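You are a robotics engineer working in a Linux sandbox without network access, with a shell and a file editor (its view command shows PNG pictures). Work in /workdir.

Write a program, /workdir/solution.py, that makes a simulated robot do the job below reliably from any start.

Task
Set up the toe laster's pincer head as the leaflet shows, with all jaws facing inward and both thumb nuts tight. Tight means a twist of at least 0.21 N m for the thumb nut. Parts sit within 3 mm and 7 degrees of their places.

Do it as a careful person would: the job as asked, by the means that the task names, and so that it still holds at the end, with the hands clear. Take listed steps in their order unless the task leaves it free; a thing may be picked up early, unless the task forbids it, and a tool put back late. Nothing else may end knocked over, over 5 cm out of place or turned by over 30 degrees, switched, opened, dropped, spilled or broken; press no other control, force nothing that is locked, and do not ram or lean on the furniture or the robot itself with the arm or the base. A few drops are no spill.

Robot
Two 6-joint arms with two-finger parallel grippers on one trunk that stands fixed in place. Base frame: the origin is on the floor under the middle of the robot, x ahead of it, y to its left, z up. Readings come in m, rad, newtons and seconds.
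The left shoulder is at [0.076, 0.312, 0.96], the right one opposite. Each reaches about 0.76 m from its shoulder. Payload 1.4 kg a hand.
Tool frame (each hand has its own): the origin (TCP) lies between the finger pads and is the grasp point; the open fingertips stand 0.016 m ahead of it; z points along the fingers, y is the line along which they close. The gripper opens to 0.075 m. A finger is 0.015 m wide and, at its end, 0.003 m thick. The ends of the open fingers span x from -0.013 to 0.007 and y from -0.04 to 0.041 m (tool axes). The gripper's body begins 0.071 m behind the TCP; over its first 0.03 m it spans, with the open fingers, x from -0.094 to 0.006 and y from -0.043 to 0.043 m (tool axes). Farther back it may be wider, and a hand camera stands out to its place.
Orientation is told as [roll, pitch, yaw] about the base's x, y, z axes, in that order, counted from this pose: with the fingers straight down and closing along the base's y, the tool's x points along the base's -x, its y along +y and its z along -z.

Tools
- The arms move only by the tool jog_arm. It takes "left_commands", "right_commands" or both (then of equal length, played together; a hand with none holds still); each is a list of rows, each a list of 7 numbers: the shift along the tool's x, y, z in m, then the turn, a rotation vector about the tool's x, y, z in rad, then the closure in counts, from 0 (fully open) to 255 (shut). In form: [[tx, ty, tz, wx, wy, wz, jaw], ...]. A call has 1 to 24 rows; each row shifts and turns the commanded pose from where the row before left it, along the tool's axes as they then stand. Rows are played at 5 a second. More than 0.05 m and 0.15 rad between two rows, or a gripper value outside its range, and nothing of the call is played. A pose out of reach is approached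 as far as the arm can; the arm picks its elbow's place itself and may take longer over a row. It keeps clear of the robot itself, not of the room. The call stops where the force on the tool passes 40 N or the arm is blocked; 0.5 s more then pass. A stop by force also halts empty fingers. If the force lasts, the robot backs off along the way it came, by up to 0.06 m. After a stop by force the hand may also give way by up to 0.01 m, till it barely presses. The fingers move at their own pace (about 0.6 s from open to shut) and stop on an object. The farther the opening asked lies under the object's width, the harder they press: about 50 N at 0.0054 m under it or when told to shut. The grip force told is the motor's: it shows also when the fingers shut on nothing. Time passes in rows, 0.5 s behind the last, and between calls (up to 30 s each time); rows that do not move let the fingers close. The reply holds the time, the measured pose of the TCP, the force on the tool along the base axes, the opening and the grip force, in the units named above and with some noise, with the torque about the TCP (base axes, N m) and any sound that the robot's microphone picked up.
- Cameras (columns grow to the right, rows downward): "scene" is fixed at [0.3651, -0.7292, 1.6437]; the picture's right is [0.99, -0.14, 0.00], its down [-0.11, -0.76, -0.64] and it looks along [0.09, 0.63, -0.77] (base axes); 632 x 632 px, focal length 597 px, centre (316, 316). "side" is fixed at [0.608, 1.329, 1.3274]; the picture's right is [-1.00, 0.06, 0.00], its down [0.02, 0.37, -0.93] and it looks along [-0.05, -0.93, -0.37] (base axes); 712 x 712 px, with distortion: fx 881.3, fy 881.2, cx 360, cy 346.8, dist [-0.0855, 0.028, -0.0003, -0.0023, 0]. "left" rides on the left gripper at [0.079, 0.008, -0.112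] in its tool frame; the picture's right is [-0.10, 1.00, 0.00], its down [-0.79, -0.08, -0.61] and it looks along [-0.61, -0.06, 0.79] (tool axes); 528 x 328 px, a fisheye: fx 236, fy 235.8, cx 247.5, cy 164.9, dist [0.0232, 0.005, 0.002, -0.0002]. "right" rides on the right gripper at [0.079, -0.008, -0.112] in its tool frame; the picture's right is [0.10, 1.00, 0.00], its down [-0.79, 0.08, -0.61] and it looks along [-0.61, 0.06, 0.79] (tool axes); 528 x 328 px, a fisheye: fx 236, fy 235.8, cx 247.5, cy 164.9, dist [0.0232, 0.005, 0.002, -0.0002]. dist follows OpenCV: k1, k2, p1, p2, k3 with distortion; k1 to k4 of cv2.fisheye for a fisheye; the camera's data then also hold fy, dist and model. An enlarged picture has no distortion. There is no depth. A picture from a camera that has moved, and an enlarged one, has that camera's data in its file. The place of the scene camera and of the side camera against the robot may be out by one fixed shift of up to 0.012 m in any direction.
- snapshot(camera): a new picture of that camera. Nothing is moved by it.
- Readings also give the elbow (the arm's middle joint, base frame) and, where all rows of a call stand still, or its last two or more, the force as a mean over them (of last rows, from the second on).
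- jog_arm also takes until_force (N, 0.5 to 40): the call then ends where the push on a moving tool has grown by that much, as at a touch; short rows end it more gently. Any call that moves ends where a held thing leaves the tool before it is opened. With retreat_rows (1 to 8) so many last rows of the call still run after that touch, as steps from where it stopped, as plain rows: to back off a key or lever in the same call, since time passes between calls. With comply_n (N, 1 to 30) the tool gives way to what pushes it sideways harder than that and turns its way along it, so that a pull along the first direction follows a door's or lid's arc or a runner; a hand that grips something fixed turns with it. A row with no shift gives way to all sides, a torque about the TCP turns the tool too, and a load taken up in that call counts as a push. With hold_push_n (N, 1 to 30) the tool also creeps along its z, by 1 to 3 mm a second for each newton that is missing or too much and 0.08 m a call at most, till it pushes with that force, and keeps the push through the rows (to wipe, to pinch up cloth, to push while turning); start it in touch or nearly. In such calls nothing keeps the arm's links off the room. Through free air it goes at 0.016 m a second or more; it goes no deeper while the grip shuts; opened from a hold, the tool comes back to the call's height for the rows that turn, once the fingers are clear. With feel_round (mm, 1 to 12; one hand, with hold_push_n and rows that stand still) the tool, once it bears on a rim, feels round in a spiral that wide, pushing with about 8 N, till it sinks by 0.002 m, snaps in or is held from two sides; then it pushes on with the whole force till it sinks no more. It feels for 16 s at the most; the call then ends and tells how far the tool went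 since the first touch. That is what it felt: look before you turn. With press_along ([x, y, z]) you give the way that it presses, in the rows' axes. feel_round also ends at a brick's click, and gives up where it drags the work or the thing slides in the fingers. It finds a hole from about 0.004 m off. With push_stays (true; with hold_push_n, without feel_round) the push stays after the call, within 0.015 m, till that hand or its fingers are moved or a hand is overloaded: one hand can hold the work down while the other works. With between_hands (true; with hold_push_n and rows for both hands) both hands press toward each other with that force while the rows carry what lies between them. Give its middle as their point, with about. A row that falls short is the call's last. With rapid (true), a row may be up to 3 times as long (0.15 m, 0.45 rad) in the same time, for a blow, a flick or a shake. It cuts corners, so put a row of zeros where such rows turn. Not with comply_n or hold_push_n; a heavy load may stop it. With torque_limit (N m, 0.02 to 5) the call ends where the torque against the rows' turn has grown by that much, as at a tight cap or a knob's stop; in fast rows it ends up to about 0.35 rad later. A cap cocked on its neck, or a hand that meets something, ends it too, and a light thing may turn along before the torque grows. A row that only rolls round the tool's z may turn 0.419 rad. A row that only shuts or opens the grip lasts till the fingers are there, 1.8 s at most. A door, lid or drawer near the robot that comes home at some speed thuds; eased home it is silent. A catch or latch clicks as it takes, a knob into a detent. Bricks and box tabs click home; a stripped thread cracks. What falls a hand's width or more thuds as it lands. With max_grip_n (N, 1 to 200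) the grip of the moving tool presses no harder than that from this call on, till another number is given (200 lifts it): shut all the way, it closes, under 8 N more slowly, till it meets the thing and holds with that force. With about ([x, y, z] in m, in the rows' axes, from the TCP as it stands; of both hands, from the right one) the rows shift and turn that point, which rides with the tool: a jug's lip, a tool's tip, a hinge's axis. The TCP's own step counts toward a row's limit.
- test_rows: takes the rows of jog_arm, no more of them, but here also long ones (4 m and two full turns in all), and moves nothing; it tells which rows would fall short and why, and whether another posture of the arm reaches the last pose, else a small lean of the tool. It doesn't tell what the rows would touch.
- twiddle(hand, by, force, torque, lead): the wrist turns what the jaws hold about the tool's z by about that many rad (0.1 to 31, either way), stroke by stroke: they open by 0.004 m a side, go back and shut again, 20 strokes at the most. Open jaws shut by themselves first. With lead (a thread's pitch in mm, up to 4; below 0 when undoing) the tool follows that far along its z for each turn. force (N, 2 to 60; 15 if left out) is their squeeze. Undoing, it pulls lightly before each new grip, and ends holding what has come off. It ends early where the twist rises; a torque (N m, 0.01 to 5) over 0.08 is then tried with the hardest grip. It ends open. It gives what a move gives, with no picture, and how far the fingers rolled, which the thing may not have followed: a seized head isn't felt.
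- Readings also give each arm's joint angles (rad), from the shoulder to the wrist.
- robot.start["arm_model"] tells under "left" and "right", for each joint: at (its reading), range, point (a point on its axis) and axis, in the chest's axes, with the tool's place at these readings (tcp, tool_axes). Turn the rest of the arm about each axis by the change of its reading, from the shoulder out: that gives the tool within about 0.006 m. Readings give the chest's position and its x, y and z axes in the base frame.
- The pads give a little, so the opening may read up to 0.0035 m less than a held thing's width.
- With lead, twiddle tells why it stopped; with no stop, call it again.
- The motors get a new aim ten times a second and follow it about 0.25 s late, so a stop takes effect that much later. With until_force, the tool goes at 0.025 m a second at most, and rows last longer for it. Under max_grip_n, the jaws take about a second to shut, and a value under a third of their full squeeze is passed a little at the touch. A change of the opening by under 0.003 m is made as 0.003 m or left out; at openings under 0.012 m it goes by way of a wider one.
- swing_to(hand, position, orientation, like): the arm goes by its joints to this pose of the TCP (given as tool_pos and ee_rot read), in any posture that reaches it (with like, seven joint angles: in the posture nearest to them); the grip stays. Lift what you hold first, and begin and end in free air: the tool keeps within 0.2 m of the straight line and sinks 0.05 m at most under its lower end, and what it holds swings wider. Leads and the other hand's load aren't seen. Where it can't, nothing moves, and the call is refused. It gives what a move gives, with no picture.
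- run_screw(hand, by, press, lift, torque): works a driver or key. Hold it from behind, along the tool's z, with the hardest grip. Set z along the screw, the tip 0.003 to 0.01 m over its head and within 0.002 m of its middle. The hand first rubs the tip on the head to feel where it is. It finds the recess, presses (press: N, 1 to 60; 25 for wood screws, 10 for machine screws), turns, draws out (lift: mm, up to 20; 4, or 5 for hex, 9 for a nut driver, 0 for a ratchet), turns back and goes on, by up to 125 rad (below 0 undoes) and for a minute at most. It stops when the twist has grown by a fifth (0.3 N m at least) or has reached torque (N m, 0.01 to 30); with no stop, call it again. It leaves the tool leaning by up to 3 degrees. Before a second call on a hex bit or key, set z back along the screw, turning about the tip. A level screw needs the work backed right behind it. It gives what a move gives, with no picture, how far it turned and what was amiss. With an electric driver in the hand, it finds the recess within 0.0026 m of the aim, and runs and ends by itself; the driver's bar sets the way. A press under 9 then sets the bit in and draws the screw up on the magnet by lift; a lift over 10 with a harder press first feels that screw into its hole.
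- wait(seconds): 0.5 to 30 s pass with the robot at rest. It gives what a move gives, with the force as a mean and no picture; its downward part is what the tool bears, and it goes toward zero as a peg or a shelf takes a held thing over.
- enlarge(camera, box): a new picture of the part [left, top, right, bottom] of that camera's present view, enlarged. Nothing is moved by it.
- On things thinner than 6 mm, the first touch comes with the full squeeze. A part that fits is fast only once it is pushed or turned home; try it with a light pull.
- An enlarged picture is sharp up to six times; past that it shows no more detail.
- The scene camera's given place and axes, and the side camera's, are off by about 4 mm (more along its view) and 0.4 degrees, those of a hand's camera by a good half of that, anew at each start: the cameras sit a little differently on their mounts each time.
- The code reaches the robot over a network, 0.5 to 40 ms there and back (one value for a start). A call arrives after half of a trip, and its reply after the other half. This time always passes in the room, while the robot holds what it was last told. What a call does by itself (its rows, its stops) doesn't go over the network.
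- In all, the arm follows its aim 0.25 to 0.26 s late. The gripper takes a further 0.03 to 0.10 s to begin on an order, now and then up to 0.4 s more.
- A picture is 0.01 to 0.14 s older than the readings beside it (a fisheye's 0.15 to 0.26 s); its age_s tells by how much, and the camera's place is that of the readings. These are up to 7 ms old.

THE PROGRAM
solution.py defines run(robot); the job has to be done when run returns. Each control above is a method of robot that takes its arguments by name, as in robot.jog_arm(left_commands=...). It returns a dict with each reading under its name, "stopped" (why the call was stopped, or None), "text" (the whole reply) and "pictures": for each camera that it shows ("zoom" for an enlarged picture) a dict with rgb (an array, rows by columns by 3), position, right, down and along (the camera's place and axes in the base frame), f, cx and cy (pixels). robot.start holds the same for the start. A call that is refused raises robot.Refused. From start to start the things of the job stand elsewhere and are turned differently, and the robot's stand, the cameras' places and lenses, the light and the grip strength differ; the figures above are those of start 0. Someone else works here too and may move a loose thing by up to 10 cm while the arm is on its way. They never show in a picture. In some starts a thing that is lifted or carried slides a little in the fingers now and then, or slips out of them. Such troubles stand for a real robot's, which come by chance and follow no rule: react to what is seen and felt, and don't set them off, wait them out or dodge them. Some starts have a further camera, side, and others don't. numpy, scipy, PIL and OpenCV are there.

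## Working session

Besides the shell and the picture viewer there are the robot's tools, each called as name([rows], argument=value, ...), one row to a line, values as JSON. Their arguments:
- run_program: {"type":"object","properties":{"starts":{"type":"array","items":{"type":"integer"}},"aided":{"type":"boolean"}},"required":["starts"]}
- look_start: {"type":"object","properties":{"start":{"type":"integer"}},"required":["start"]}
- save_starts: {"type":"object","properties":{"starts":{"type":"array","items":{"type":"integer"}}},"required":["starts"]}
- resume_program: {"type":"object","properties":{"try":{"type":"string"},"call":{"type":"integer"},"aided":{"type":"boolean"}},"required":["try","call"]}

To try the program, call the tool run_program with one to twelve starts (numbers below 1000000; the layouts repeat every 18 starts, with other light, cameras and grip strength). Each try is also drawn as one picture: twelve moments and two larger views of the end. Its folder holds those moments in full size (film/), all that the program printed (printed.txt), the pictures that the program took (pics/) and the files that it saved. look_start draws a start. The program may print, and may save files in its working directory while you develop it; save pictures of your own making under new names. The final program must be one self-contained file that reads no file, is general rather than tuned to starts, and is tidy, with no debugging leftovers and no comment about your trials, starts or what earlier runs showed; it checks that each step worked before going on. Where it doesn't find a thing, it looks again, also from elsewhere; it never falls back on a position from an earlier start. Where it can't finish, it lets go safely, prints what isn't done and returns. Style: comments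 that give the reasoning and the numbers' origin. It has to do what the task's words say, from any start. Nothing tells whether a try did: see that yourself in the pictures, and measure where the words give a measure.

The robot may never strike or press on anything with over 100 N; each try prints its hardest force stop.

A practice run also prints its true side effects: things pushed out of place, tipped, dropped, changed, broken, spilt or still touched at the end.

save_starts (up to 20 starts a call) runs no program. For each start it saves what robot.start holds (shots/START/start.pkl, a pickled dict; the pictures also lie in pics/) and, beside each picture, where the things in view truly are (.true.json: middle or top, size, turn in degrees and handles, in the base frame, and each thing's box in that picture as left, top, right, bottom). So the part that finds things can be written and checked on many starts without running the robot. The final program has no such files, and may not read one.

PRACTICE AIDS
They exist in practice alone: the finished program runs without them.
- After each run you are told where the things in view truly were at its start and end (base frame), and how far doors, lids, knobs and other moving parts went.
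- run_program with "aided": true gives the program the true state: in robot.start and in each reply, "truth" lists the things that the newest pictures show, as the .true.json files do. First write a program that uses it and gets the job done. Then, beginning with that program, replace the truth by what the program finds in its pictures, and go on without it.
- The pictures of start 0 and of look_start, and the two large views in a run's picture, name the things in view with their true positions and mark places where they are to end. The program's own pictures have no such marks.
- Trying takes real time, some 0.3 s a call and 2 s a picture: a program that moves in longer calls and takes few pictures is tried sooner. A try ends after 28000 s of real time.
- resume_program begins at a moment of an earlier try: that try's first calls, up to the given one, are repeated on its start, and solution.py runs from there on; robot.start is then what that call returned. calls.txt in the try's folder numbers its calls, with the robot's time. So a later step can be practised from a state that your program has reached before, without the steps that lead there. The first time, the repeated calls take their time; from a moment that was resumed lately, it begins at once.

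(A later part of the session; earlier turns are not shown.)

```bash
cd /workdir; cat src/c_vision.py src/d_arm.py
```

```text
# ================================================================ pictures

class View:
    """An undistorted picture, and the camera's pose in the base frame (z along the view)."""

    def __init__(self, picture, pose=None):
        self.rgb = picture['rgb']
        self.f = picture['f']
        self.centre = np.array([picture['cx'], picture['cy']]) - 0.5    # pixel 0 spans 0 to 1
        self.size = np.array(self.rgb.shape[1::-1])
        self.pose = told_pose(picture) if pose is None else pose
        self.soft = cv2.GaussianBlur(self.rgb.astype(np.float32), (0, 0), 0.9)
        self.maps = {}

    def project(self, P):
        C = apply(inv(self.pose), P)
        return C[..., :2] / np.maximum(C[..., 2:], 0.01) * self.f + self.centre

    def within(self, uv, margin=5):
        return (uv > margin).all(-1) & (uv < self.size - 1 - margin).all(-1)

    def scale(self, p):
        """Pixels to the metre at that point."""
        return self.f / max((p - self.pose[:3, 3]) @ self.pose[:3, 2], 0.03)

    def rays(self, uv):
        xy = (np.asarray(uv) - self.centre) / self.f
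        return unit(np.concatenate([xy, np.ones(xy.shape[:-1] + (1,))], -1)) @ self.pose[:3, :3].T

    def on_level(self, uv, z):
        d = self.rays(uv)
        return self.pose[:3, 3] + d * (z - self.pose[2, 3]) / np.minimum(d[..., 2:], -0.05)

    def edge_points(self, solid, T, screens=(), every=1):
        """The solid's edge points that show in this picture, past the screening (solid, pose) pairs:
        their places on the solid, their pixels, the edge's normal there, and whether it is the outline
        of a painted face (the normal then points outward)."""
        eye = self.pose[:3, 3]
        k, P, out = solid.seen_from(apply(inv(T), eye), every)
        W = apply(T, P)
        uv = self.project(W)
        along = self.project(apply(T, P + 0.1 * MM * solid.along[k])) - uv
        # An edge that points at the camera has no direction in the picture.
        ok = self.within(uv) & (norm(along) > 0.025 * MM * self.scale(apply(T, solid.middle)))
        for other, pose in screens:
            back, j = inv(pose), np.flatnonzero(ok)
            ok[j] = ~other.blocks(apply(back, W[j] + 0.5 * MM * unit(eye - W[j])), apply(back, eye))
        n = unit(along)[:, ::-1] * [-1, 1]
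        outward = ((self.project(apply(T, P + 0.1 * MM * out)) - uv) * n).sum(1)
        n[outward < 0] *= -1
        return P[ok], uv[ok], n[ok], (solid.painted[k] & (outward != 0))[ok]

    def steps_across(self, uv, n, reach):
        """Along each normal, +-reach pixels: how much each pixel looks like an edge, and the edge's place."""
        s = np.arange(-reach - 1, reach + 2, dtype=np.float32)
        line = uv[:, None] + s[:, None] * n[:, None]
        rows = 0
        for aside in (-2, 0, 2):
            X = (line + aside * (n[:, None, ::-1] * [-1, 1])).astype(np.float32)
            rows = rows + cv2.remap(self.soft, X[..., 0], X[..., 1], cv2.INTER_LINEAR, None, cv2.BORDER_REPLICATE) / 3
        rise = (rows[:, 2:] - rows[:, :-2]) / 2
        g = norm(rise)
        a, b, c = g[:, :-2], g[:, 1:-1], g[:, 2:]
        peak = (b > a) & (b >= c)
        place = s[2:-2] + np.where(peak, 0.5 * (a - c) / (a - 2 * b + c - 1e-9), 0)
        # Contrast is told against the brightness, so that it holds in any light; 3 % a pixel is half an edge.
        contrast = peak * norm(rise / (rows[:, 1:-1] + 25))[:, 1:-1]
        leading = contrast / (contrast.max(1, keepdims=True) + 1e-9)
        return contrast ** 2 / (contrast ** 2 + 0.03 ** 2) * (0.5 + 0.5 * leading), place

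    def silhouette(self, solid, T, painted_only=False):
        mask = np.zeros(self.size[::-1], np.uint8)
        for prism in solid.prisms:
            if prism.painted or not painted_only:
                uv = np.round(self.project(apply(T, prism.corners)).clip(-5000, 5000)).astype(np.int32)
                if prism.convex:
                    cv2.fillConvexPoly(mask, cv2.convexHull(uv), 1)
                    continue
                low, high = np.split(uv, 2)
                for face in [low, high, *np.stack([low, high, np.roll(high, 1, 0), np.roll(low, 1, 0)], 1)]:
                    cv2.fillPoly(mask, [face], 1)
        return mask > 0

    def edge_maps(self, shrink):
        """Eight shrunken pictures of how much each pixel looks like an edge, one for each direction."""
        if shrink not in self.maps:
            small = cv2.resize(np.log(self.soft + 25), None, fx=1 / shrink, fy=1 / shrink, interpolation=cv2.INTER_AREA)
            gx, gy = cv2.Sobel(small, cv2.CV_32F, 1, 0) / 8, cv2.Sobel(small, cv2.CV_32F, 0, 1) / 8
            g = np.array([norm(gx * np.cos(a) + gy * np.sin(a)) for a in np.arange(8) * np.pi / 8], np.float32)
            g = np.maximum(g - np.roll(g, 4, 0), 0) ** 2
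            self.maps[shrink] = np.array([cv2.GaussianBlur(e, (0, 0), 0.8) for e in g / (g + 0.05 ** 2)])
        return self.maps[shrink]


def told_pose(picture):
    u, _, v = np.linalg.svd(np.array([picture['right'], picture['down'], picture['along']]).T)
    return frame(u @ v, picture['position'])


def box_around(u, v, half, lens):
    """The box to enlarge, or None if its middle is not in the picture."""
    h, w = lens['rgb'].shape[:2]
    half = max(half, 28)    # more than some six times enlarged, a picture shows no more
    if 0 < u < w and 0 < v < h:
        return [int(max(u - half, 0)), int(max(v - half, 0)), int(min(u + half, w)), int(min(v + half, h))]
    return None


class Fit:
    """A pose found in pictures. match: the share of the shape's edges that the pictures bear out.
    weight: the information that they gave on (shift, turn) about the solid's middle, in base axes."""

    def __init__(self, pose, match=0.0, points=0, weight=None):
        self.pose, self.match, self.points, self.weight = pose, match, points, weight
        self.score = self.fill = 0.0


def leeway(shift, turn, axes=np.eye(3), lever=np.zeros(3)):
    """The information in 'within so many mm along, and degrees about, these axes', where the turn is
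    about a point that lies at `lever` from the solid's middle."""
    J = np.block([[axes.T, axes.T @ np.cross(lever, np.eye(3))], [np.zeros((3, 3)), axes.T]])
    return J.T / np.r_[np.multiply(shift, MM * np.ones(3)), np.multiply(turn, DEG * np.ones(3))] ** 2 @ J


def refine(views, solid, T, prior, screens=(), reach=2.0, anchor=None):
    """Draws the pose T onto the edges in the pictures, from up to `reach` mm away. The prior holds it
    to the anchor (T itself if none)."""
    anchor = T if anchor is None else anchor
    fit = Fit(T)
    for share in (1, 0.6, 0.3, 0):
        found = []
        for view in views:
            P, uv, n, _ = view.edge_points(solid, T, screens)
            if len(P):
                px = int(np.clip(share * reach * MM * view.scale(apply(T, solid.middle)), 4, 30))
                found.append((view, P, uv, n, px, *view.steps_across(uv, n, px)))
        if sum(len(f[1]) for f in found) < 12:
            return Fit(T)
        for narrow in (2, 2.5, 3, 4):
            middle = apply(T, solid.middle)
            H, b, match = np.zeros((6, 6)), np.zeros(6), []
            for view, P, uv, n, px, strength, place in found:
                W = apply(T, P)
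                now = ((view.project(W) - uv) * n).sum(1)
                sigma = max(px / narrow, 1.2)
                vote = strength * np.exp(-0.5 * ((place - now[:, None]) / sigma) ** 2)
                best = np.arange(len(P)), vote.argmax(1)
                w = vote[best] / (vote.sum(1) + 0.15) * strength[best]
                C = apply(inv(view.pose), W)
                g = (np.c_[n, -(n * C[:, :2] / C[:, 2:]).sum(1)] * view.f / C[:, 2:]) @ view.pose[:3, :3].T
                J = np.c_[g, np.cross(W - middle, g)]
                # Points along one edge err together: about eight of them count as one measurement.
                Jw = J.T * w / sigma ** 2 / 8
                H += Jw @ J
                b += Jw @ (place[best] - now)
                match.append(vote[best])
            T = nudged(T, np.linalg.solve(H + prior, b + prior @ gap(anchor, T, solid.middle)), middle)
        match = np.concatenate(match)
        fit = Fit(T, match.mean(), len(match), H)
    return fit


def search(view, solid, poses, reach, paint=None, screens=(), keep=4, on_level=True):
    """Slides each pose over the picture by up to `reach` mm, and gives the best few where they fit best.
    paint: a picture of how much each pixel has the solid's colour."""
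    scale = view.scale(apply(poses[0], solid.middle))
    shrink = int(np.clip(round(max(solid.radius, reach * MM) * scale / 40), 1, 6))
    r = int(reach * MM * scale / shrink) + 1
    maps = view.edge_maps(shrink)
    if paint is not None:
        # The outline of a painted face also counts where the colour ends in its direction.
        small = cv2.GaussianBlur(cv2.resize(paint, maps.shape[:0:-1], interpolation=cv2.INTER_AREA), (0, 0), 1)
        gx, gy = cv2.Sobel(small, cv2.CV_32F, 1, 0) / 3, cv2.Sobel(small, cv2.CV_32F, 0, 1) / 3
        ends = [-gx * np.cos(a) - gy * np.sin(a) for a in np.arange(16) * np.pi / 8]
        maps = np.concatenate([maps, 0.5 * np.tile(maps, (2, 1, 1)) + np.array(ends, np.float32)])
    windows = sliding_window_view(np.pad(maps, ((0, 0), (r + 1, r + 1), (r + 1, r + 1)), constant_values=0.1),
                                  (2 * r + 1, 2 * r + 1), (1, 2))
    ranked = []
    for T in poses:
        _, uv, n, painted = view.edge_points(solid, T, screens, max(1, len(solid.P) // 400))
        if len(uv) < 10:
            continue
        way = np.round(np.arctan2(n[:, 1], n[:, 0]) * 8 / np.pi).astype(int)
        layer = np.where(painted & (paint is not None), 8 + way % 16, way % 8)
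        x, y = np.round((uv + 0.5) / shrink - 0.5).astype(int).T + 1
        # The few extra points in the count keep a shape of which little shows from winning by luck.
        score = windows[layer, y, x].sum(0) / (len(x) + 10)
        dy, dx = np.unravel_index(score.argmax(), score.shape)
        middle = apply(T, solid.middle)
        to = view.project(middle) + shrink * np.array([dx - r, dy - r])
        if on_level:
            T = shifted(T, view.on_level(to, middle[2]) - middle)
        else:
            eye = view.pose[:3, 3]
            turn = swing_onto(middle - eye, view.rays(to))
            T = frame(turn, eye - turn @ eye) @ T
        ranked.append((score.max(), T))
    return [T for _, T in sorted(ranked, key=lambda e: -e[0])[:keep]]


# ================================================================ the arms
# Link lengths and joint ranges are those of robot.start["arm_model"]. The left arm's first and last
# two joints count the other way round.

MIRROR = {'left': -1, 'right': 1}
LOW = np.array([-2.583, -1.536, 0.035, -1.536, 0.035, -2.059])
HIGH = np.array([3.019, 2.059, 3.054, 1.536, 3.107, 2.059])
DOWN = np.diag([-1.0, 1, -1])       # the tool's axes at roll, pitch and yaw zero
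FLANGE = frame(DOWN, (-0.044, 0, -0.1663))
AXES = [2, 1, 1, 1, 0, 2]
LINKS = np.array([[0, 0, 0], [0.02, 0, 0], [0, 0, 0.264], [0.245, 0, 0.06], [0, 0, -0.074], [0, 0, 0]])
ZERO = np.array([0, 0, 1, 1, 1, 0]) * np.pi / 2
# Rough masses (kg) and their places on the links: they only shape the sag, whose size is measured.
MASSES = [(0, (0, 0, 0)), (1.0, (0, 0, 0.15)), (0.8, (0.12, 0, 0.05)), (0.45, (0.04, 0, -0.06)),
          (0.35, (0, 0, -0.03)), (0.6, (0, 0, -0.075))]
OPEN = 0.075


def senses(side):
    return np.array([MIRROR[side], 1, 1, 1, -MIRROR[side], -MIRROR[side]])


def shoulder(side):
    return np.array([0.06, -0.3 * MIRROR[side], 0.96])


def links(side, q):
    """The frames of the six links, for one set of joint angles or a stack of them."""
    angle = (np.asarray(q) - ZERO) * senses(side)
    T, frames = frame(None, shoulder(side)), []
    for j, axis in enumerate(AXES):
        a, b = (axis + 1) % 3, (axis + 2) % 3
        step = np.tile(frame(None, LINKS[j]), angle.shape[:-1] + (1, 1))
        step[..., a, a] = step[..., b, b] = np.cos(angle[..., j])
        step[..., b, a] = np.sin(angle[..., j])
        step[..., a, b] = -step[..., b, a]
        T = T @ step
        frames.append(T)
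    return frames


def tool_at(side, q):
    return links(side, q)[5] @ FLANGE


def joints_for(side, T):
    """The joint angles for a tool pose or a stack of them, elbow up; NaN where it is out of reach."""
    R = T[..., :3, :3]
    wrist = T[..., :3, 3] - R @ np.array([0.044, 0, 0.1663]) - shoulder(side)
    swing = np.arctan2(wrist[..., 1], wrist[..., 0])
    c, s = np.cos(swing)[..., None], np.sin(swing)[..., None]
    M = R @ DOWN
    row0, row1 = c * M[..., 0, :] + s * M[..., 1, :], c * M[..., 1, :] - s * M[..., 0, :]
    pitch, lean = np.arctan2(row0[..., 2], M[..., 2, 2]), -np.arcsin(row1[..., 2].clip(-1, 1))
    out = norm(wrist[..., :2]) - 0.02 + 0.074 * np.sin(pitch)
    up = wrist[..., 2] + 0.074 * np.cos(pitch)
    upper, fore, crank = 0.264, np.hypot(0.245, 0.06), np.arctan2(0.06, 0.245)
    cos = (out ** 2 + up ** 2 - upper ** 2 - fore ** 2) / (2 * upper * fore)
    bend = np.arccos(np.where(np.abs(cos) <= 1, cos, np.nan))
    lift = np.arctan2(out, up) - np.arctan2(fore * np.sin(bend), upper + fore * np.cos(bend))
    angle = np.stack([swing, lift, bend + crank - np.pi / 2, pitch - lift - bend - crank + np.pi / 2, lean,
                      np.arctan2(row1[..., 0], row1[..., 1])], -1)
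    return angle * senses(side) + ZERO


def joint_axes(side, frames):
    return [sense * T[..., :3, axis] for sense, T, axis in zip(senses(side), frames, AXES)]


def jacobian(side, q, point):
    frames = links(side, q)
    p = apply(frames[5] @ FLANGE, point)
    return np.array([np.r_[np.cross(a, p - T[:3, 3]), a] for a, T in zip(joint_axes(side, frames), frames)]).T


def gravity_torques(side, q):
    frames = links(side, q)
    moment, mass, torques = 0, 0, []
    for T, axis, (m, at) in list(zip(frames, joint_axes(side, frames), MASSES))[::-1]:
        moment, mass = moment + m * (T @ np.r_[at, 1])[..., :3], mass + m
        arm = moment - mass * T[..., :3, 3]
        torques.append(9.81 * (arm[..., 0] * axis[..., 1] - arm[..., 1] * axis[..., 0]))
    return np.stack(torques[::-1], -1)


class Arm:
    """One arm. Callers speak of where the tool truly is; this class knows how far the readings are out.

    errors, six of each: the joints' offsets, their sag per N m, their gear play, the nudge of the camera
    on its mount, and that of the whole arm on the trunk. USUAL and SPREAD say what to expect of them."""

    USUAL = np.r_[np.zeros(6), 0, 0.05, 0.15, 0.2, 0.2, 0, 0.13, 0.02, 0, 0.02, 0.04, 0.03, np.zeros(10), -0.6, 0] * DEG
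    SPREAD = np.r_[np.full(6, 3 * DEG), np.array([1, 5, 10, 20, 40, 1, 4, 3, 1, 3, 4, 4]) / 100 * DEG,
                   np.full(3, 2.5 * MM), np.full(3, 0.3 * DEG), np.full(3, 15 * MM), np.array([0.5, 0.6, 0.01]) * DEG]

    def __init__(self, robot, side):
        self.robot, self.side = robot, side
        self.errors = self.USUAL.copy()
        self.drift = np.zeros(6)        # the way each joint last went, -1 to 1: the side its play lies on
        self.q = None
        self.note(robot.start)
        self.aim = self.q.copy()        # the joint angles of the commanded pose
        self.lost = True                # the commanded pose is not known for sure
        self.jaw = 0
        self.load = self.grip = None    # the thing in the hand, and its pose in the tool frame
        self.bench_colour, self.bench_samples = None, []
        # How far friction leaves each joint behind its aim, going down and going up; learnt on the way.
        self.lag = np.array([[4, 14, 7, 10, 8, 7]] * 2) * 0.001
        self.lens = robot.start['pictures'][side]
        self.mount = inv(tool_at(side, self.q)) @ told_pose(self.lens)

    # ---- where it is

    def note(self, reply):
        q = np.delete(np.array(reply[self.side + '_joint angles'], float), 2)    # the third reading is a dummy
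        if self.q is not None:
            self.drift = np.clip(self.drift + (q - self.q) / 0.0025, -1, 1)
        self.q, self.reply = q, reply
        self.width = reply[self.side + '_gripper_width']
        return reply

    def bent(self, q, drift):
        """What has to be added to the readings q to get the true joint angles."""
        e = self.errors
        return e[:6] + e[6:12] * gravity_torques(self.side, q) - e[12:18] * drift

    @property
    def joints(self):
        return self.q + self.bent(self.q, self.drift)

    @property
    def base(self):
        return nudged(np.eye(4), self.errors[24:], shoulder(self.side))

    def links(self, joints):
        base = self.base
        return [base @ T for T in links(self.side, joints)]

    def tool_at(self, joints):
        return self.base @ tool_at(self.side, joints)

    def joints_for(self, T):
        return joints_for(self.side, inv(self.base) @ T)

    @property
    def tool(self):
        return self.tool_at(self.joints)

    def camera_on_tool(self):
        return nudged(self.mount, self.errors[18:24])

    def slack(self, joints):
        """How far (rad) a posture is from the nearest joint stop or from a straight elbow; < 0 if beyond."""
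        q = joints - self.errors[:6]
        room = np.minimum(np.minimum(q - LOW, HIGH - q).min(-1), np.minimum(q, joints)[..., 2] - 0.42)
        return np.nan_to_num(room, nan=-1)

    def solve(self, T, slack=0.03):
        joints = self.joints_for(T)
        return joints if np.all(self.slack(joints) > slack) else None

    # ---- looking

    def look(self, point, radius):
        """An enlarged picture of what lies within `radius` of the point, or None if that is out of view."""
        camera, lens = self.tool @ self.camera_on_tool(), self.lens
        c = apply(inv(camera), point)
        if c[2] < 0.3 * norm(c):
            return None
        off_axis = np.arccos(c[2] / norm(c))
        u, v = [lens['cx'], lens['cy']] + lens['f'] * off_axis * (1 + lens['dist'][0] * off_axis ** 2) * unit(c[:2])
        box = box_around(u, v, lens['f'] * np.arctan(radius / norm(c)), lens)
        if box is None:
            return None
        view = View(self.robot.enlarge(camera=self.side, box=box)['pictures']['zoom'], camera)
        view.camera = self
        return view

    def hand(self):
        """The hand as (solid, pose) pairs."""
        T = self.tool
        return [(FINGERS[s], shifted(T, s * self.width / 2 * T[:3, 1])) for s in (1, -1)] + [(PALM, T)]

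    def body(self):
        frames = self.links(self.joints)
        return self.hand() + [(HAND_CAMERA, self.tool), (WRIST, frames[4]), (FOREARM, frames[2]), (UPPER_ARM, frames[1])]

    # ---- moving

    def send(self, rows, **options):
        for k in range(0, len(rows), 24):
            reply = self.note(self.robot.jog_arm(**{self.side + '_commands': rows[k:k + 24]}, **options))
            if reply['stopped']:
                self.aim, self.lost = self.q.copy(), True
                return False
        return True

    def play(self, aims, rest=1, **options):
        """Commands these joint angles one a row, and then `rest` rows for the arm to come to rest."""
        rows, T = [], tool_at(self.side, self.aim)
        for aim in np.clip(aims, LOW + 0.003, HIGH - 0.003):
            whole = gap(tool_at(self.side, aim), T)
            # A row may be 0.05 m and 0.15 rad long.
            n = int(max(norm(whole[:3]) / 0.045, norm(whole[3:]) / 0.135)) + 1
            for following in tool_at(self.side, np.linspace(self.aim, aim, n + 1)[1:]):
                rows.append([*map(float, gap(inv(T) @ following, np.eye(4))), self.jaw])
                T = following
            self.aim = aim
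        return self.send(rows + [[0] * 6 + [self.jaw]] * rest, **options)

    def take_bearings(self):
        """Rows only add to the commanded pose, and a stop changes that; a swing to where the tool
        already is sets it anew."""
        if self.lost:
            T = tool_at(self.side, self.q)
            turn = Rotation.from_matrix(T[:3, :3] @ DOWN).as_euler('xyz')
            try:
                aim = self.q.copy()
                self.note(self.robot.swing_to(hand=self.side, position=T[:3, 3].tolist(), orientation=turn.tolist(),
                                              like=np.insert(self.q, 2, 0).tolist()))
                self.aim, self.lost = aim, False
            except self.robot.Refused:
                pass

    def follow(self, path, pace=0.03, rest=1, **options):
        """Goes through these true postures at up to `pace` m a row, easing in and out. Each joint's aim
        runs ahead by its lag, so that friction does not bend the path."""
        path = np.vstack([self.joints, path])
        path = np.vstack([path[:1]] + [np.linspace(a, b, 6)[1:] for a, b in zip(path, path[1:])])
        tips = tool_at(self.side, path)[:, :3, 3]
        rows = np.r_[0, np.cumsum(np.maximum(norm(np.diff(tips, axis=0)) / pace, norm(np.diff(path, axis=0)) / (4.5 * pace)))]
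        n = int(rows[-1] + min(rows[-1], 2)) + 1
        speed = np.minimum(np.minimum(np.arange(n) + 1, n - np.arange(n)), 3)
        at = np.r_[0, np.cumsum(speed)] / speed.sum() * rows[-1]
        path = np.stack([np.interp(at, rows, column) for column in path.T], -1)
        aims, lead, drift = [], self.aim - self.q, self.drift
        for before, joints in zip(path, path[1:]):
            step = joints - before
            lead, drift = np.clip(lead + 8 * step, -self.lag[0], self.lag[1]), np.clip(drift + step / 0.0015, -1, 1)
            aims.append(joints - self.bent(joints - self.errors[:6], drift) + lead)
        start = self.q
        done = self.play(aims, rest, **options)
        way = np.sign(path[-1] - path[max(-4, -len(path))])
        self.learn_lag(way * (way * (self.q - start) > 0.02) * done)
        return done

    def learn_lag(self, way):
        for j in np.flatnonzero(way):
            behind = way[j] * (self.aim[j] - self.q[j])
            if -0.01 < behind < 0.03:
                k = int(way[j] > 0)
                self.lag[k, j] = max(0.001, 0.75 * self.lag[k, j] + 0.25 * behind)

    def line(self, goal, pace=0.012, **options):
        """Goes straight to the pose; False if that is out of reach or the arm was stopped."""
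        T = self.tool
        whole = gap(goal, T)
        n = int(max(norm(whole[:3]) / 0.008, norm(whole[3:]) / 0.05)) + 1
        path = self.solve(np.array([nudged(T, whole * (k + 1) / n) for k in range(n)]), -0.01)
        return path is not None and self.follow(path, pace, **options)

    def inch(self, miss, point, care=(1, 1, 1), rest=0):
        """One small step to take out the miss (a nudge at that point of the tool). Each joint that has to
        break loose lands some 2 mrad off, so only those that do more good than that are moved.
        care: the weight of a mm along x, y and z; a degree counts as a mm and a half."""
        W = np.r_[np.divide(care, MM), np.full(3, 1.5 / DEG)]
        J, miss = W[:, None] * jacobian(self.side, self.joints, point), W * miss
        best = (np.inf, None)
        for choice in range(1, 64):
            free = (choice >> np.arange(6)) % 2 == 1
            step = np.zeros(6)
            step[free] = np.linalg.solve(J[:, free].T @ J[:, free] + np.eye(free.sum()) / 0.05 ** 2, J[:, free].T @ miss)
            cost = norm(J @ step - miss) ** 2 + (J[:, free] ** 2).sum() * 0.0015 ** 2
            if cost < best[0]:
                best = (cost, step)
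        step, way = best[1], np.sign(best[1])
        lead, lag = self.aim - self.q, np.where(way > 0, self.lag[1], self.lag[0])
        play = self.errors[12:18] * (way - self.drift) * (way != 0)
        lead = np.where(way != 0, way * np.maximum(0.8 * lag, way * lead), np.clip(lead, -0.4 * self.lag[0], 0.4 * self.lag[1]))
        return self.play([self.q + step + play + lead], rest)

    def settle(self, goal, point=(0, 0, 0), within=0.7, care=(1, 1, 0.6), tries=8):
        """Inches on till that point of the tool is within so many mm of where the goal has it."""
        for _ in range(tries):
            miss = gap(goal, self.tool, point)
            if norm(miss[:3] * care) < within * MM and norm(miss[3:]) < max(within, 0.7) * DEG:
                return True
            if not self.inch(miss, point, care):
                break
        return False

    def sink(self, goal, point, step=3 * MM):
        """Inches straight down till that point of the tool is at the goal; gives how far short it stuck."""
        stalls = 0
        while True:
            miss = gap(goal, self.tool, point)
            left, miss[2] = -miss[2], max(miss[2], -step)
            if left < 1 * MM or stalls == 3 or not self.inch(miss, point):
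                return max(left, 0)
            stalls = stalls + 1 if left + gap(goal, self.tool, point)[2] < -0.25 * miss[2] else 0

    def rest(self):
        self.note(self.robot.wait(seconds=0.5))

    def open_to(self, width, **options):
        self.jaw = int(np.clip(round(255 * (1 - width / OPEN)), 0, 255))
        return self.send([[0] * 6 + [self.jaw]] * 2, **options)


class Gauge:
    """Works out the head's place and both arms' errors from what the hand cameras have seen: the head,
    which stays where it is, and loose things, of which it is known that they rest on the level bench."""

    def __init__(self, arms, head, middle):
        self.arms, self.head, self.middle = arms, head, middle
        self.guess = np.r_[head[:2, 3], heading(head)]
        self.sightings = []

    def add(self, arm, view, fit, loose=None):
        """loose: the middle of that thing and its pose set down flat, if it is not the head."""
        # The fit's own scatter, plus what the error model and the shapes leave over.
        rest = leeway(0.6, 0.1) if loose is None else leeway([30, 30, 1.5], [0.5, 0.5, 30])
        weight = np.linalg.inv(np.linalg.inv(fit.weight + leeway(50, 20)) + np.linalg.inv(rest))
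        self.sightings.append((arm, arm.q, arm.drift, inv(view.pose) @ fit.pose, weight, loose))
        for _ in range(4 if len(self.sightings) < 20 else 1):
            self.improve()

    def improve(self):
        """One Gauss-Newton step on the head's x, y and heading and on the arms' errors."""
        def turning(lever):
            return np.block([[np.eye(3), np.cross(lever, np.eye(3))], [np.zeros((3, 3)), np.eye(3)]])

        x = np.concatenate([self.head[:2, 3], [heading(self.head)]] + [arm.errors for arm in self.arms])
        # The fixed camera that first showed the head may be 12 mm and 0.4 degrees out.
        weights = np.r_[8 * MM, 8 * MM, 0.5 * DEG, Arm.SPREAD, Arm.SPREAD] ** -2
        H, b = np.diag(weights), weights * (np.r_[self.guess, Arm.USUAL, Arm.USUAL] - x)
        for arm, q, drift, seen, weight, loose in self.sightings:
            middle, place = loose or (self.middle, self.head)
            joints = q + arm.bent(q, drift)
            tool, camera = arm.tool_at(joints), arm.camera_on_tool()
            point = apply(camera @ seen, middle)
            by_joint, J = jacobian(arm.side, joints, point), np.zeros((6, len(x)))
            first = 3 + len(arm.errors) * self.arms.index(arm)
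            J[:, first:first + len(arm.errors)] = np.c_[
                by_joint, by_joint * gravity_torques(arm.side, q), -by_joint * drift,
                np.kron(np.eye(2), tool[:3, :3]) @ turning(point - camera[:3, 3]), turning(apply(tool, point) - shoulder(arm.side))]
            if loose is None:
                J[[0, 1, 5], [0, 1, 2]] = -1
            miss = gap(place, tool @ camera @ seen, middle)
            weight = weight / np.sqrt(1 + miss @ weight @ miss / 20)    # a wild sighting counts for less
            H += J.T @ weight @ J
            b += J.T @ weight @ miss
        x += np.linalg.solve(H, b)
        self.head = frame(rot_z(x[2]), (x[0], x[1], BENCH))
        for arm, errors in zip(self.arms, x[3:].reshape(2, -1)):
            arm.errors = errors
```

```bash
cd /workdir; cat src/e_kit.py src/f_plan.py
```

```text
# ================================================================ kinds of things

def ramp(x, zero, one):
    return np.clip((x - zero) / (one - zero), 0, 1)


# How much a pixel has a thing's colour, told against the bench so that a camera's cast drops out:
# a is the logarithm of red over green, b of green over blue, and light of the brightness.
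COLOURS = {
    'red': lambda a, b, light: ramp(a, 0.2, 0.45) * ramp(b, 0.25, 0.05),
    'yellow': lambda a, b, light: ramp(b, 0.15, 0.4) * ramp(a, -0.4, -0.25),
    'green': lambda a, b, light: ramp(a, -0.2, -0.35) * ramp(b, -0.25, -0.1),
    'cream': lambda a, b, light: ramp(light, 0.1, 0.3) * ramp(a, 0, -0.06) * ramp(b - 1.7 * a, -0.05, 0.05),
    'wood': lambda a, b, light: ramp(light, -0.1, 0.15) * ramp(b, 0, 0.08) * ramp(b, 0.45, 0.3) * ramp(a, -0.1, 0),
    'black': lambda a, b, light: ramp(light, -0.15, -0.5) * ramp(b, -0.04, -0.14) * ramp(a + b, -0.8, -0.6),
    'white': lambda a, b, light: ramp(light, 0.1, 0.4) * ramp(b, -0.03, -0.12),
    'blue': lambda a, b, light: ramp(a + b, -0.6, -0.9) * ramp(b, -0.3, -0.5),
}


class Kind:
    """pinches: where two opposite faces can be gripped, as (middle, axis, width in mm, dislike).
    turns: in how many turns about its z it looks and fits alike."""

    def __init__(self, name, solid, colour, pinches=(), turns=1):
        self.name, self.solid, self.colour = name, solid, colour
        self.alike = np.array([level(0, 0, 0, 360 * k / turns) for k in range(turns)])
        self.grips = Grips(solid, pinches) if pinches else None
        self.rests = resting_poses(solid) if pinches else [np.eye(4)]


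def resting_poses(solid):
    """The ways a solid can lie on a level top at height zero, upright first."""
    weight = solid.skin(2).mean(0)
    hull, poses, downs = ConvexHull(solid.corners), [np.eye(4)], [-EZ]
    planes = hull.equations
    for plane in planes[np.argsort(-(planes[:, :3] @ weight + planes[:, 3]))]:
        foot = weight - (plane[:3] @ weight + plane[3]) * plane[:3]
        if (planes[:, :3] @ foot + planes[:, 3]).max() < 1e-6 and (np.array(downs) @ plane[:3]).max() < np.cos(40 * DEG):
            downs.append(plane[:3])
            R = swing_onto(plane[:3], -EZ)
            poses.append(frame(R, [*(-R @ weight)[:2], -plane[3]]))
    return poses


class Grips:
    """All the ways to hold a solid: the tool's pose in its frame, the opening, and a dislike."""

    def __init__(self, solid, pinches):
        # Where on the pads (tool x and z) the pinch lies. The nearer to their end at z = 16 mm, the less
        # of them bears; only their very corners reach a flat thing on the bench at a slant.
        spots = [(-1, 2, 0), (-1, 8, 0.25), (0.5, 13, 0.7)]
        if np.ptp(solid.corners[:, 2]) < 18 * MM:
            spots += [(4.5, 14, 0.9), (-3.5, 14, 0.9)]
        skin, rows = solid.skin(2), []
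        heights, backs = np.array(FINGER)[::-1, :2].T * MM
        for middle, axis, width, dislike in pinches:
            middle, axis = np.array(middle) * MM, unit(np.array(axis, float))
            down = unit(axis[2] * axis - EZ) if abs(axis[2]) < 0.9 else EX
            for y in (axis, -axis):
                for pitch in np.arange(0, 360, 10) * DEG:
                    R = rot(y * pitch) @ np.array([np.cross(y, down), y, down]).T
                    for across, ahead, shallow in spots:
                        T = frame(R, middle - R @ np.array([across, 0, ahead]) * MM)
                        px, py, pz = apply(inv(T), skin).T
                        between = (pz < 18 * MM) & (px < 10 * MM) & (px > np.interp(pz, heights, backs) - 2 * MM)
                        palm = (pz < -50 * MM) & (px < 14 * MM) & (px > -101 * MM) & (abs(py) < 47 * MM)
                        camera = (pz < -100 * MM) & (px < 110 * MM) & (abs(py) < 26 * MM)
                        if abs(py[between]).max() < (width / 2 + 1.5) * MM and not (palm | camera).any():
                            rows.append((T, width * MM, dislike + shallow))
        self.poses, self.widths, self.dislikes = (np.array(column) for column in zip(*rows))


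def pincer_kind(name, width, colour):
    lean = 21.5 * DEG   # the mean of the jaws' front and back faces
    return Kind(name, pincer_solid(width - 0.2), colour,
                [((5, 0, 59), EY, width, 0), ((-1, 0, 59), EY, width, 0.3), ((0, 0, 38), EY, 16, 0.3),
                 ((0, 0, 38), EX, 17.6, 0.4), ((3.7, 0, 57), (np.cos(lean), 0, -np.sin(lean)), 17.5, 0.8)])


HEAD = Kind('head', head_solid(), 'blue')
LEAFLET = Kind('leaflet', leaflet_solid(), 'white')
TOE = pincer_kind('toe pincer', 26, 'red')
CORNER = pincer_kind('corner pincer', 20, 'yellow')
SIDE = pincer_kind('side pincer', 16, 'black')
PAD = Kind('insole pad', pad_solid(), 'cream',
           [((-8, 0, 10), EY, 47.5, 0), ((-8, 0, 14), EY, 47.5, 0.2), ((14, 0, 10), EZ, 20, 0)])
GUIDE = Kind('last guide', guide_solid(), 'yellow',
             [((-2, 0, 24), EY, 54, 0), ((0, 0, 13), EX, 28, 0.2), ((0, 0, 10), EZ, 20, 0.5)])
PLATE = Kind('wiper plate', plate_solid(), 'green',
             [((26, -8, 5), EY, 48, 0), ((112.5, -35.9, 5), (0.626, 0.78, 0), 50.3, 0.2)])
NUT = Kind('thumb nut', nut_solid(), 'yellow', [((0, 0, 10.5), EY, 29.6, 0)], turns=24)
HOLDER_SOCKETS = {Kind('pincer holder', holder_solid(places), 'wood', turns=2): places
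                  for places in ((-55, 0, 55), (-69, -23, 23, 69))}
IN_HOLDER = 6       # mm from the bench to the foot of a pincer in a holder


class Seat:
    """A part's place in the head's frame, and how far (mm) it goes down there once it has entered."""

    def __init__(self, kind, pose, depth):
        self.kind, self.pose, self.depth = kind, pose, depth * MM
        self.thing = None


def leaflet_steps():
    pincers = [Seat(kind, level(x, y, 12, turn + 180), 18)
               for kind, (x, y, turn) in zip([TOE] + [CORNER] * 2 + [SIDE] * 4, SOCKETS)]
    turned_over = frame(np.diag([1.0, -1, -1]), (0, 0, 10 * MM))
    return (pincers + [Seat(PAD, level(-4, 0, 50), 13), Seat(GUIDE, level(-95, 0, 40), 13),
                       Seat(PLATE, level(-38, 112, 88), 19), Seat(PLATE, level(-38, -112, 88) @ turned_over, 19)]
            + [Seat(NUT, level(-38, y, 98), 9) for y in (112, -112)])


class Thing:
    def __init__(self, kind, pose):
        self.kind, self.pose = kind, pose
        self.seated = False

    @property
    def middle(self):
        return apply(self.pose, self.kind.solid.middle)


# ================================================================ planning

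class Relief:
    """The heights of all that stands on the bench, on a 2 mm grid. What is clear of it is also free
    to rise straight up."""

    CELL, ORIGIN, SHAPE = 2 * MM, np.array([-0.2, -1.0]), (700, 1000)
    # Margins beside and above things, in mm: four for work among the parts, and one for travel.
    BARE, TIGHT, FAIR, AMPLE, TRAVEL = (0, 1.4), (2, 1.4), (4, 1.4), (8, 1.4), (16, 14)

    def __init__(self, solids, floor=BENCH):
        self.heights = np.full(self.SHAPE, floor, np.float32)
        for solid, T in [(TRUNK, np.eye(4))] + solids:
            P = apply(T, solid.skin(1.5 if solid.radius < 0.22 else 2.5))
            np.maximum.at(self.heights.ravel(), self.cells(P), P[:, 2].astype(np.float32))
        self.swollen = {}

    def cells(self, P):
        i = ((P[..., 0] - self.ORIGIN[0]) / self.CELL).astype(np.int32).clip(0, self.SHAPE[0] - 1)
        j = ((P[..., 1] - self.ORIGIN[1]) / self.CELL).astype(np.int32).clip(0, self.SHAPE[1] - 1)
        return i * self.SHAPE[1] + j

    def clear(self, P, margin):
        """Are all the points (along the last axis but one) that far from everything?"""
        if margin not in self.swollen:
            disc = cv2.getStructuringElement(cv2.MORPH_ELLIPSE, (margin[0] + 1,) * 2)
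            self.swollen[margin] = cv2.dilate(self.heights, disc).ravel() + margin[1] * MM
        return (P[..., 2] > self.swollen[margin][self.cells(P)]).all(-1)


def swollen_skin(solid, step, by):
    return np.vstack([P + by * MM * np.sign(P - P.mean(0)) for P in (p.skin(step * MM) for p in solid.prisms)])


# The arm as points: dense at the fingertips, sparse and with some mm to spare farther up.
FINGER_POINTS = np.vstack([p.skin(step * MM) for p, step in zip(FINGERS[1].prisms, (4, 5, 8, 11, 14, 20))])
HAND_POINTS = np.vstack([swollen_skin(PALM, 16, 3), swollen_skin(HAND_CAMERA, 10, 3)])
WRIST_POINTS, FOREARM_POINTS = swollen_skin(WRIST, 25, 6), swollen_skin(FOREARM, 45, 6)


def arm_points(arm, joints, opening, load=None):
    """For a stack of postures: points all over the arm and on its load (points in the tool frame)."""
    frames = arm.links(joints)
    T = frames[5] @ FLANGE
    aside = np.reshape(opening, (-1, 1, 1)) / 2 * T[:, None, :3, 1]
    parts = [apply(T, FINGER_POINTS) + aside, apply(T, FINGER_POINTS * [1, -1, 1]) - aside, apply(T, HAND_POINTS),
             apply(frames[4], WRIST_POINTS), apply(frames[2], FOREARM_POINTS)]
    return np.concatenate(parts + ([] if load is None else [apply(T, load)]), 1)


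def backed(T, by):
    """The tool pose drawn back along its fingers."""
    return shifted(T, -by * T[..., :3, 2])


APPROACH = 0.045        # the fingers come in along their length from this far off
LIFT = 0.03             # a part rises by this much before it goes sideways: sockets are 18 mm deep
TO_PICK, TO_LET_GO = 0.011, 0.006    # how much wider than the part the fingers stand


def grip_costs(arm, kind, pose, relief, spare, among=None):
    """What each grip costs on a thing at that pose, with the fingers `spare` wider than it (inf where it
    can't be done), and the pose it is best taken at among those that are alike."""
    grips = kind.grips
    tools = (pose @ kind.alike)[:, None] @ grips.poses
    costs = np.full(tools.shape[:2], np.inf)
    possible = tools[..., 2, 2] < -0.25
    k = np.nonzero(possible if among is None else possible & among)
    ways = [tools[k], backed(tools[k], APPROACH / 3), backed(tools[k], APPROACH), shifted(tools[k], LIFT * EZ)]
    joints = arm.joints_for(np.array(ways))
    slack = arm.slack(joints).min(0, initial=9)
    tilt = np.arccos(-ways[0][:, 2, 2].clip(-1, 1))
    cost = grips.dislikes[k[1]] + 0.6 * (tilt / (45 * DEG)) ** 2 + 1.2 * ramp(slack, 0.35, 0.05) ** 2
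    opening = np.minimum(grips.widths[k[1]] + spare, OPEN)
    for some in np.array_split(np.flatnonzero(slack > 0.06), len(slack) // 300 + 1):
        P = np.concatenate([arm_points(arm, q[some], opening[some]) for q in joints[:3]], 1)
        for margin, extra in ((Relief.BARE, 3), (Relief.TIGHT, 1.2), (Relief.FAIR, 0.4), (Relief.AMPLE, 0)):
            ok = relief.clear(P, margin)
            some, P = some[ok], P[ok]
            costs[k[0][some], k[1][some]] = cost[some] + extra
    return costs.min(0), (pose @ kind.alike)[costs.argmin(0)]


class Move:
    """One pick and place: the thing, taken as lying at `start`, goes to `end` in that grip."""

    def __init__(self, cost, arm, thing, grip, start, end, last):
        self.cost, self.arm, self.thing, self.start, self.end, self.last = cost, arm, thing, start, end, last
        self.grip, self.width = thing.kind.grips.poses[grip], thing.kind.grips.widths[grip]


STOP_COST = 3.0         # a stop on the bench is worth as much as a grip that is poor in every way


def plan(arms, thing, goal, relief, stops=(), shunned=0):
    """The first move of the cheapest way to the goal, by up to three of the stops; None if there is none."""
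    kind, count = thing.kind, len(thing.kind.grips.poses)

    def both_arms(pose, spare, among=None):
        found = [grip_costs(arm, kind, pose, relief, spare, None if among is None else among[n * count:(n + 1) * count])
                 for n, arm in enumerate(arms)]
        return np.concatenate([f[0] for f in found]), np.concatenate([f[1] for f in found])

    first, starts = both_arms(thing.pose, TO_PICK)
    first = first + shunned
    last, ends = both_arms(goal, TO_LET_GO)
    last = 1.5 * last       # the seat is where precision counts
    options = [(first + last, ends, True)]
    if len(stops) and np.isfinite(first).any() and np.isfinite(last).any():
        for among in (np.isfinite(first) | np.isfinite(last), None):
            at, poses = map(np.array, zip(*[both_arms(stop, TO_PICK, among) for stop in stops]))
            onward = (at + last).min(1)
            for _ in range(2):
                onward = np.minimum(onward, STOP_COST + (at + (at + onward[:, None]).min(0)).min(1))
            options += [(first + at[n] + STOP_COST + onward[n], poses[n], False) for n in range(len(stops))]
            if min(option[0].min() for option in options) < np.inf:
                break
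    costs, poses, is_last = min(options, key=lambda option: option[0].min())
    g = costs.argmin()
    return Move(costs[g], arms[g // count], thing, g % count, starts[g], poses[g], is_last) if costs[g] < np.inf else None


def between(a, b, step=0.03):
    return np.linspace(a, b, int(abs(b - a).max() / step) + 2)


def route(arm, goal, relief):
    """Postures that lead to the goal: up out of the clutter, across with room to spare, and down."""
    load = None if arm.load is None else apply(arm.grip, arm.load.kind.solid.skin(7))

    def free(joints, margin):
        return relief.clear(arm_points(arm, joints, arm.width, load), margin)

    def ways_out(joints):
        T, ways = arm.tool_at(joints), []
        inward = unit((shoulder(arm.side) - T[:3, 3]) * [1, 1, 0])
        steps = np.arange(0, 0.24, 0.012)
        # Straight up is safe by the relief's nature. At full stretch the arm has to draw in or tip up instead.
        paths = [arm.joints_for(np.array([shifted(T, h * d) for h in steps]))
                 for d in (EZ, unit(EZ + 0.5 * inward), unit(EZ + 1.5 * inward), -T[:3, 2])]
        paths.append(joints - np.outer(steps / 0.5, np.eye(6)[1]))
        for n, path in enumerate(paths):
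            path = path[:np.argmin(np.r_[True, arm.slack(path[1:]) > 0.02, False])]
            if n:
                path = path[:np.argmin(np.r_[True, free(path, Relief.FAIR)[1:], False])]
            ways += [(steps[k] + 0.03 * (n > 0), path[:k + 1]) for k in np.flatnonzero(free(path, Relief.TRAVEL))[::2]]
        return ways

    ups, downs = ways_out(arm.joints), ways_out(goal)
    pairs = sorted(((a[0] + b[0], a[1], b[1]) for a in ups for b in downs), key=lambda pair: pair[0])
    for tucked in (False, True):
        for _, up, down in pairs[:30] + pairs[30::len(pairs) // 60 + 1]:
            corners = [up[-1], down[-1]]
            if tucked:
                corners[1:1] = [np.r_[q[0], TUCKED[1:4], q[4:]] for q in corners]
            across = np.vstack([between(a, b) for a, b in zip(corners, corners[1:])])
            if free(across[len(across) // 2][None], Relief.TRAVEL)[0] and free(across, Relief.TRAVEL).all():
                return np.vstack([up, across, down[::-1]])
    return None


# The posture the arms start in, swung outward: high, drawn in, and out of the cameras' way.
TUCKED = np.array([-1.15, 0.09, 1.645, 1.4, np.pi / 2, 0])


def stops_for(thing, relief, ground, goal):
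    """Poses on free bench, within the outline `ground`, in which the thing could be put down for a new grip."""
    solid = thing.kind.solid
    grid = np.mgrid[0.2:0.7:0.02, -0.45:0.45:0.02].reshape(2, -1).T
    grid = grid[inside(grid, ground, np.roll(ground, -1, 0))]
    radius = norm((solid.corners - solid.middle)[:, :2]).max()
    taken = relief.heights > BENCH + 2 * MM
    room = cv2.distanceTransform((~taken).astype(np.uint8), cv2.DIST_L2, 3).ravel()[relief.cells(grid)] * relief.CELL
    lying = thing.pose[2, 2] * goal[2, 2] < 0.9
    need = solid.radius if lying else radius
    # Best are spots that both arms reach with ease, and then those on the way to the goal.
    reach = np.array([norm(grid - shoulder(side)[:2]) for side in MIRROR])
    cramped = 0.15 * ramp(room, need + 0.06, need + 0.015) + 9 * (room < need + 0.015)
    spots = []
    for far in [reach.max(0)] * 3 + [abs(r - 0.36) + 0.3 * norm(grid - goal[:2, 3]) for r in reach]:
        cost = far + cramped + sum(9 * (norm(grid - spot) < 0.06) for spot in spots)
        if cost.min() < 9:
            spots.append(grid[cost.argmin()])
    rests = thing.kind.rests if lying else [max(thing.kind.rests, key=lambda T: T[2, :3] @ goal[2, :3])]
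    turns = np.arange(0, 360 / len(thing.kind.alike), 45 if lying else 20)
    poses = [level(0, 0, 0, turn) @ rest for rest in rests for turn in turns]
    return [shifted(T, np.r_[spot - apply(T, solid.middle)[:2], BENCH]) for spot in spots for T in poses]
```

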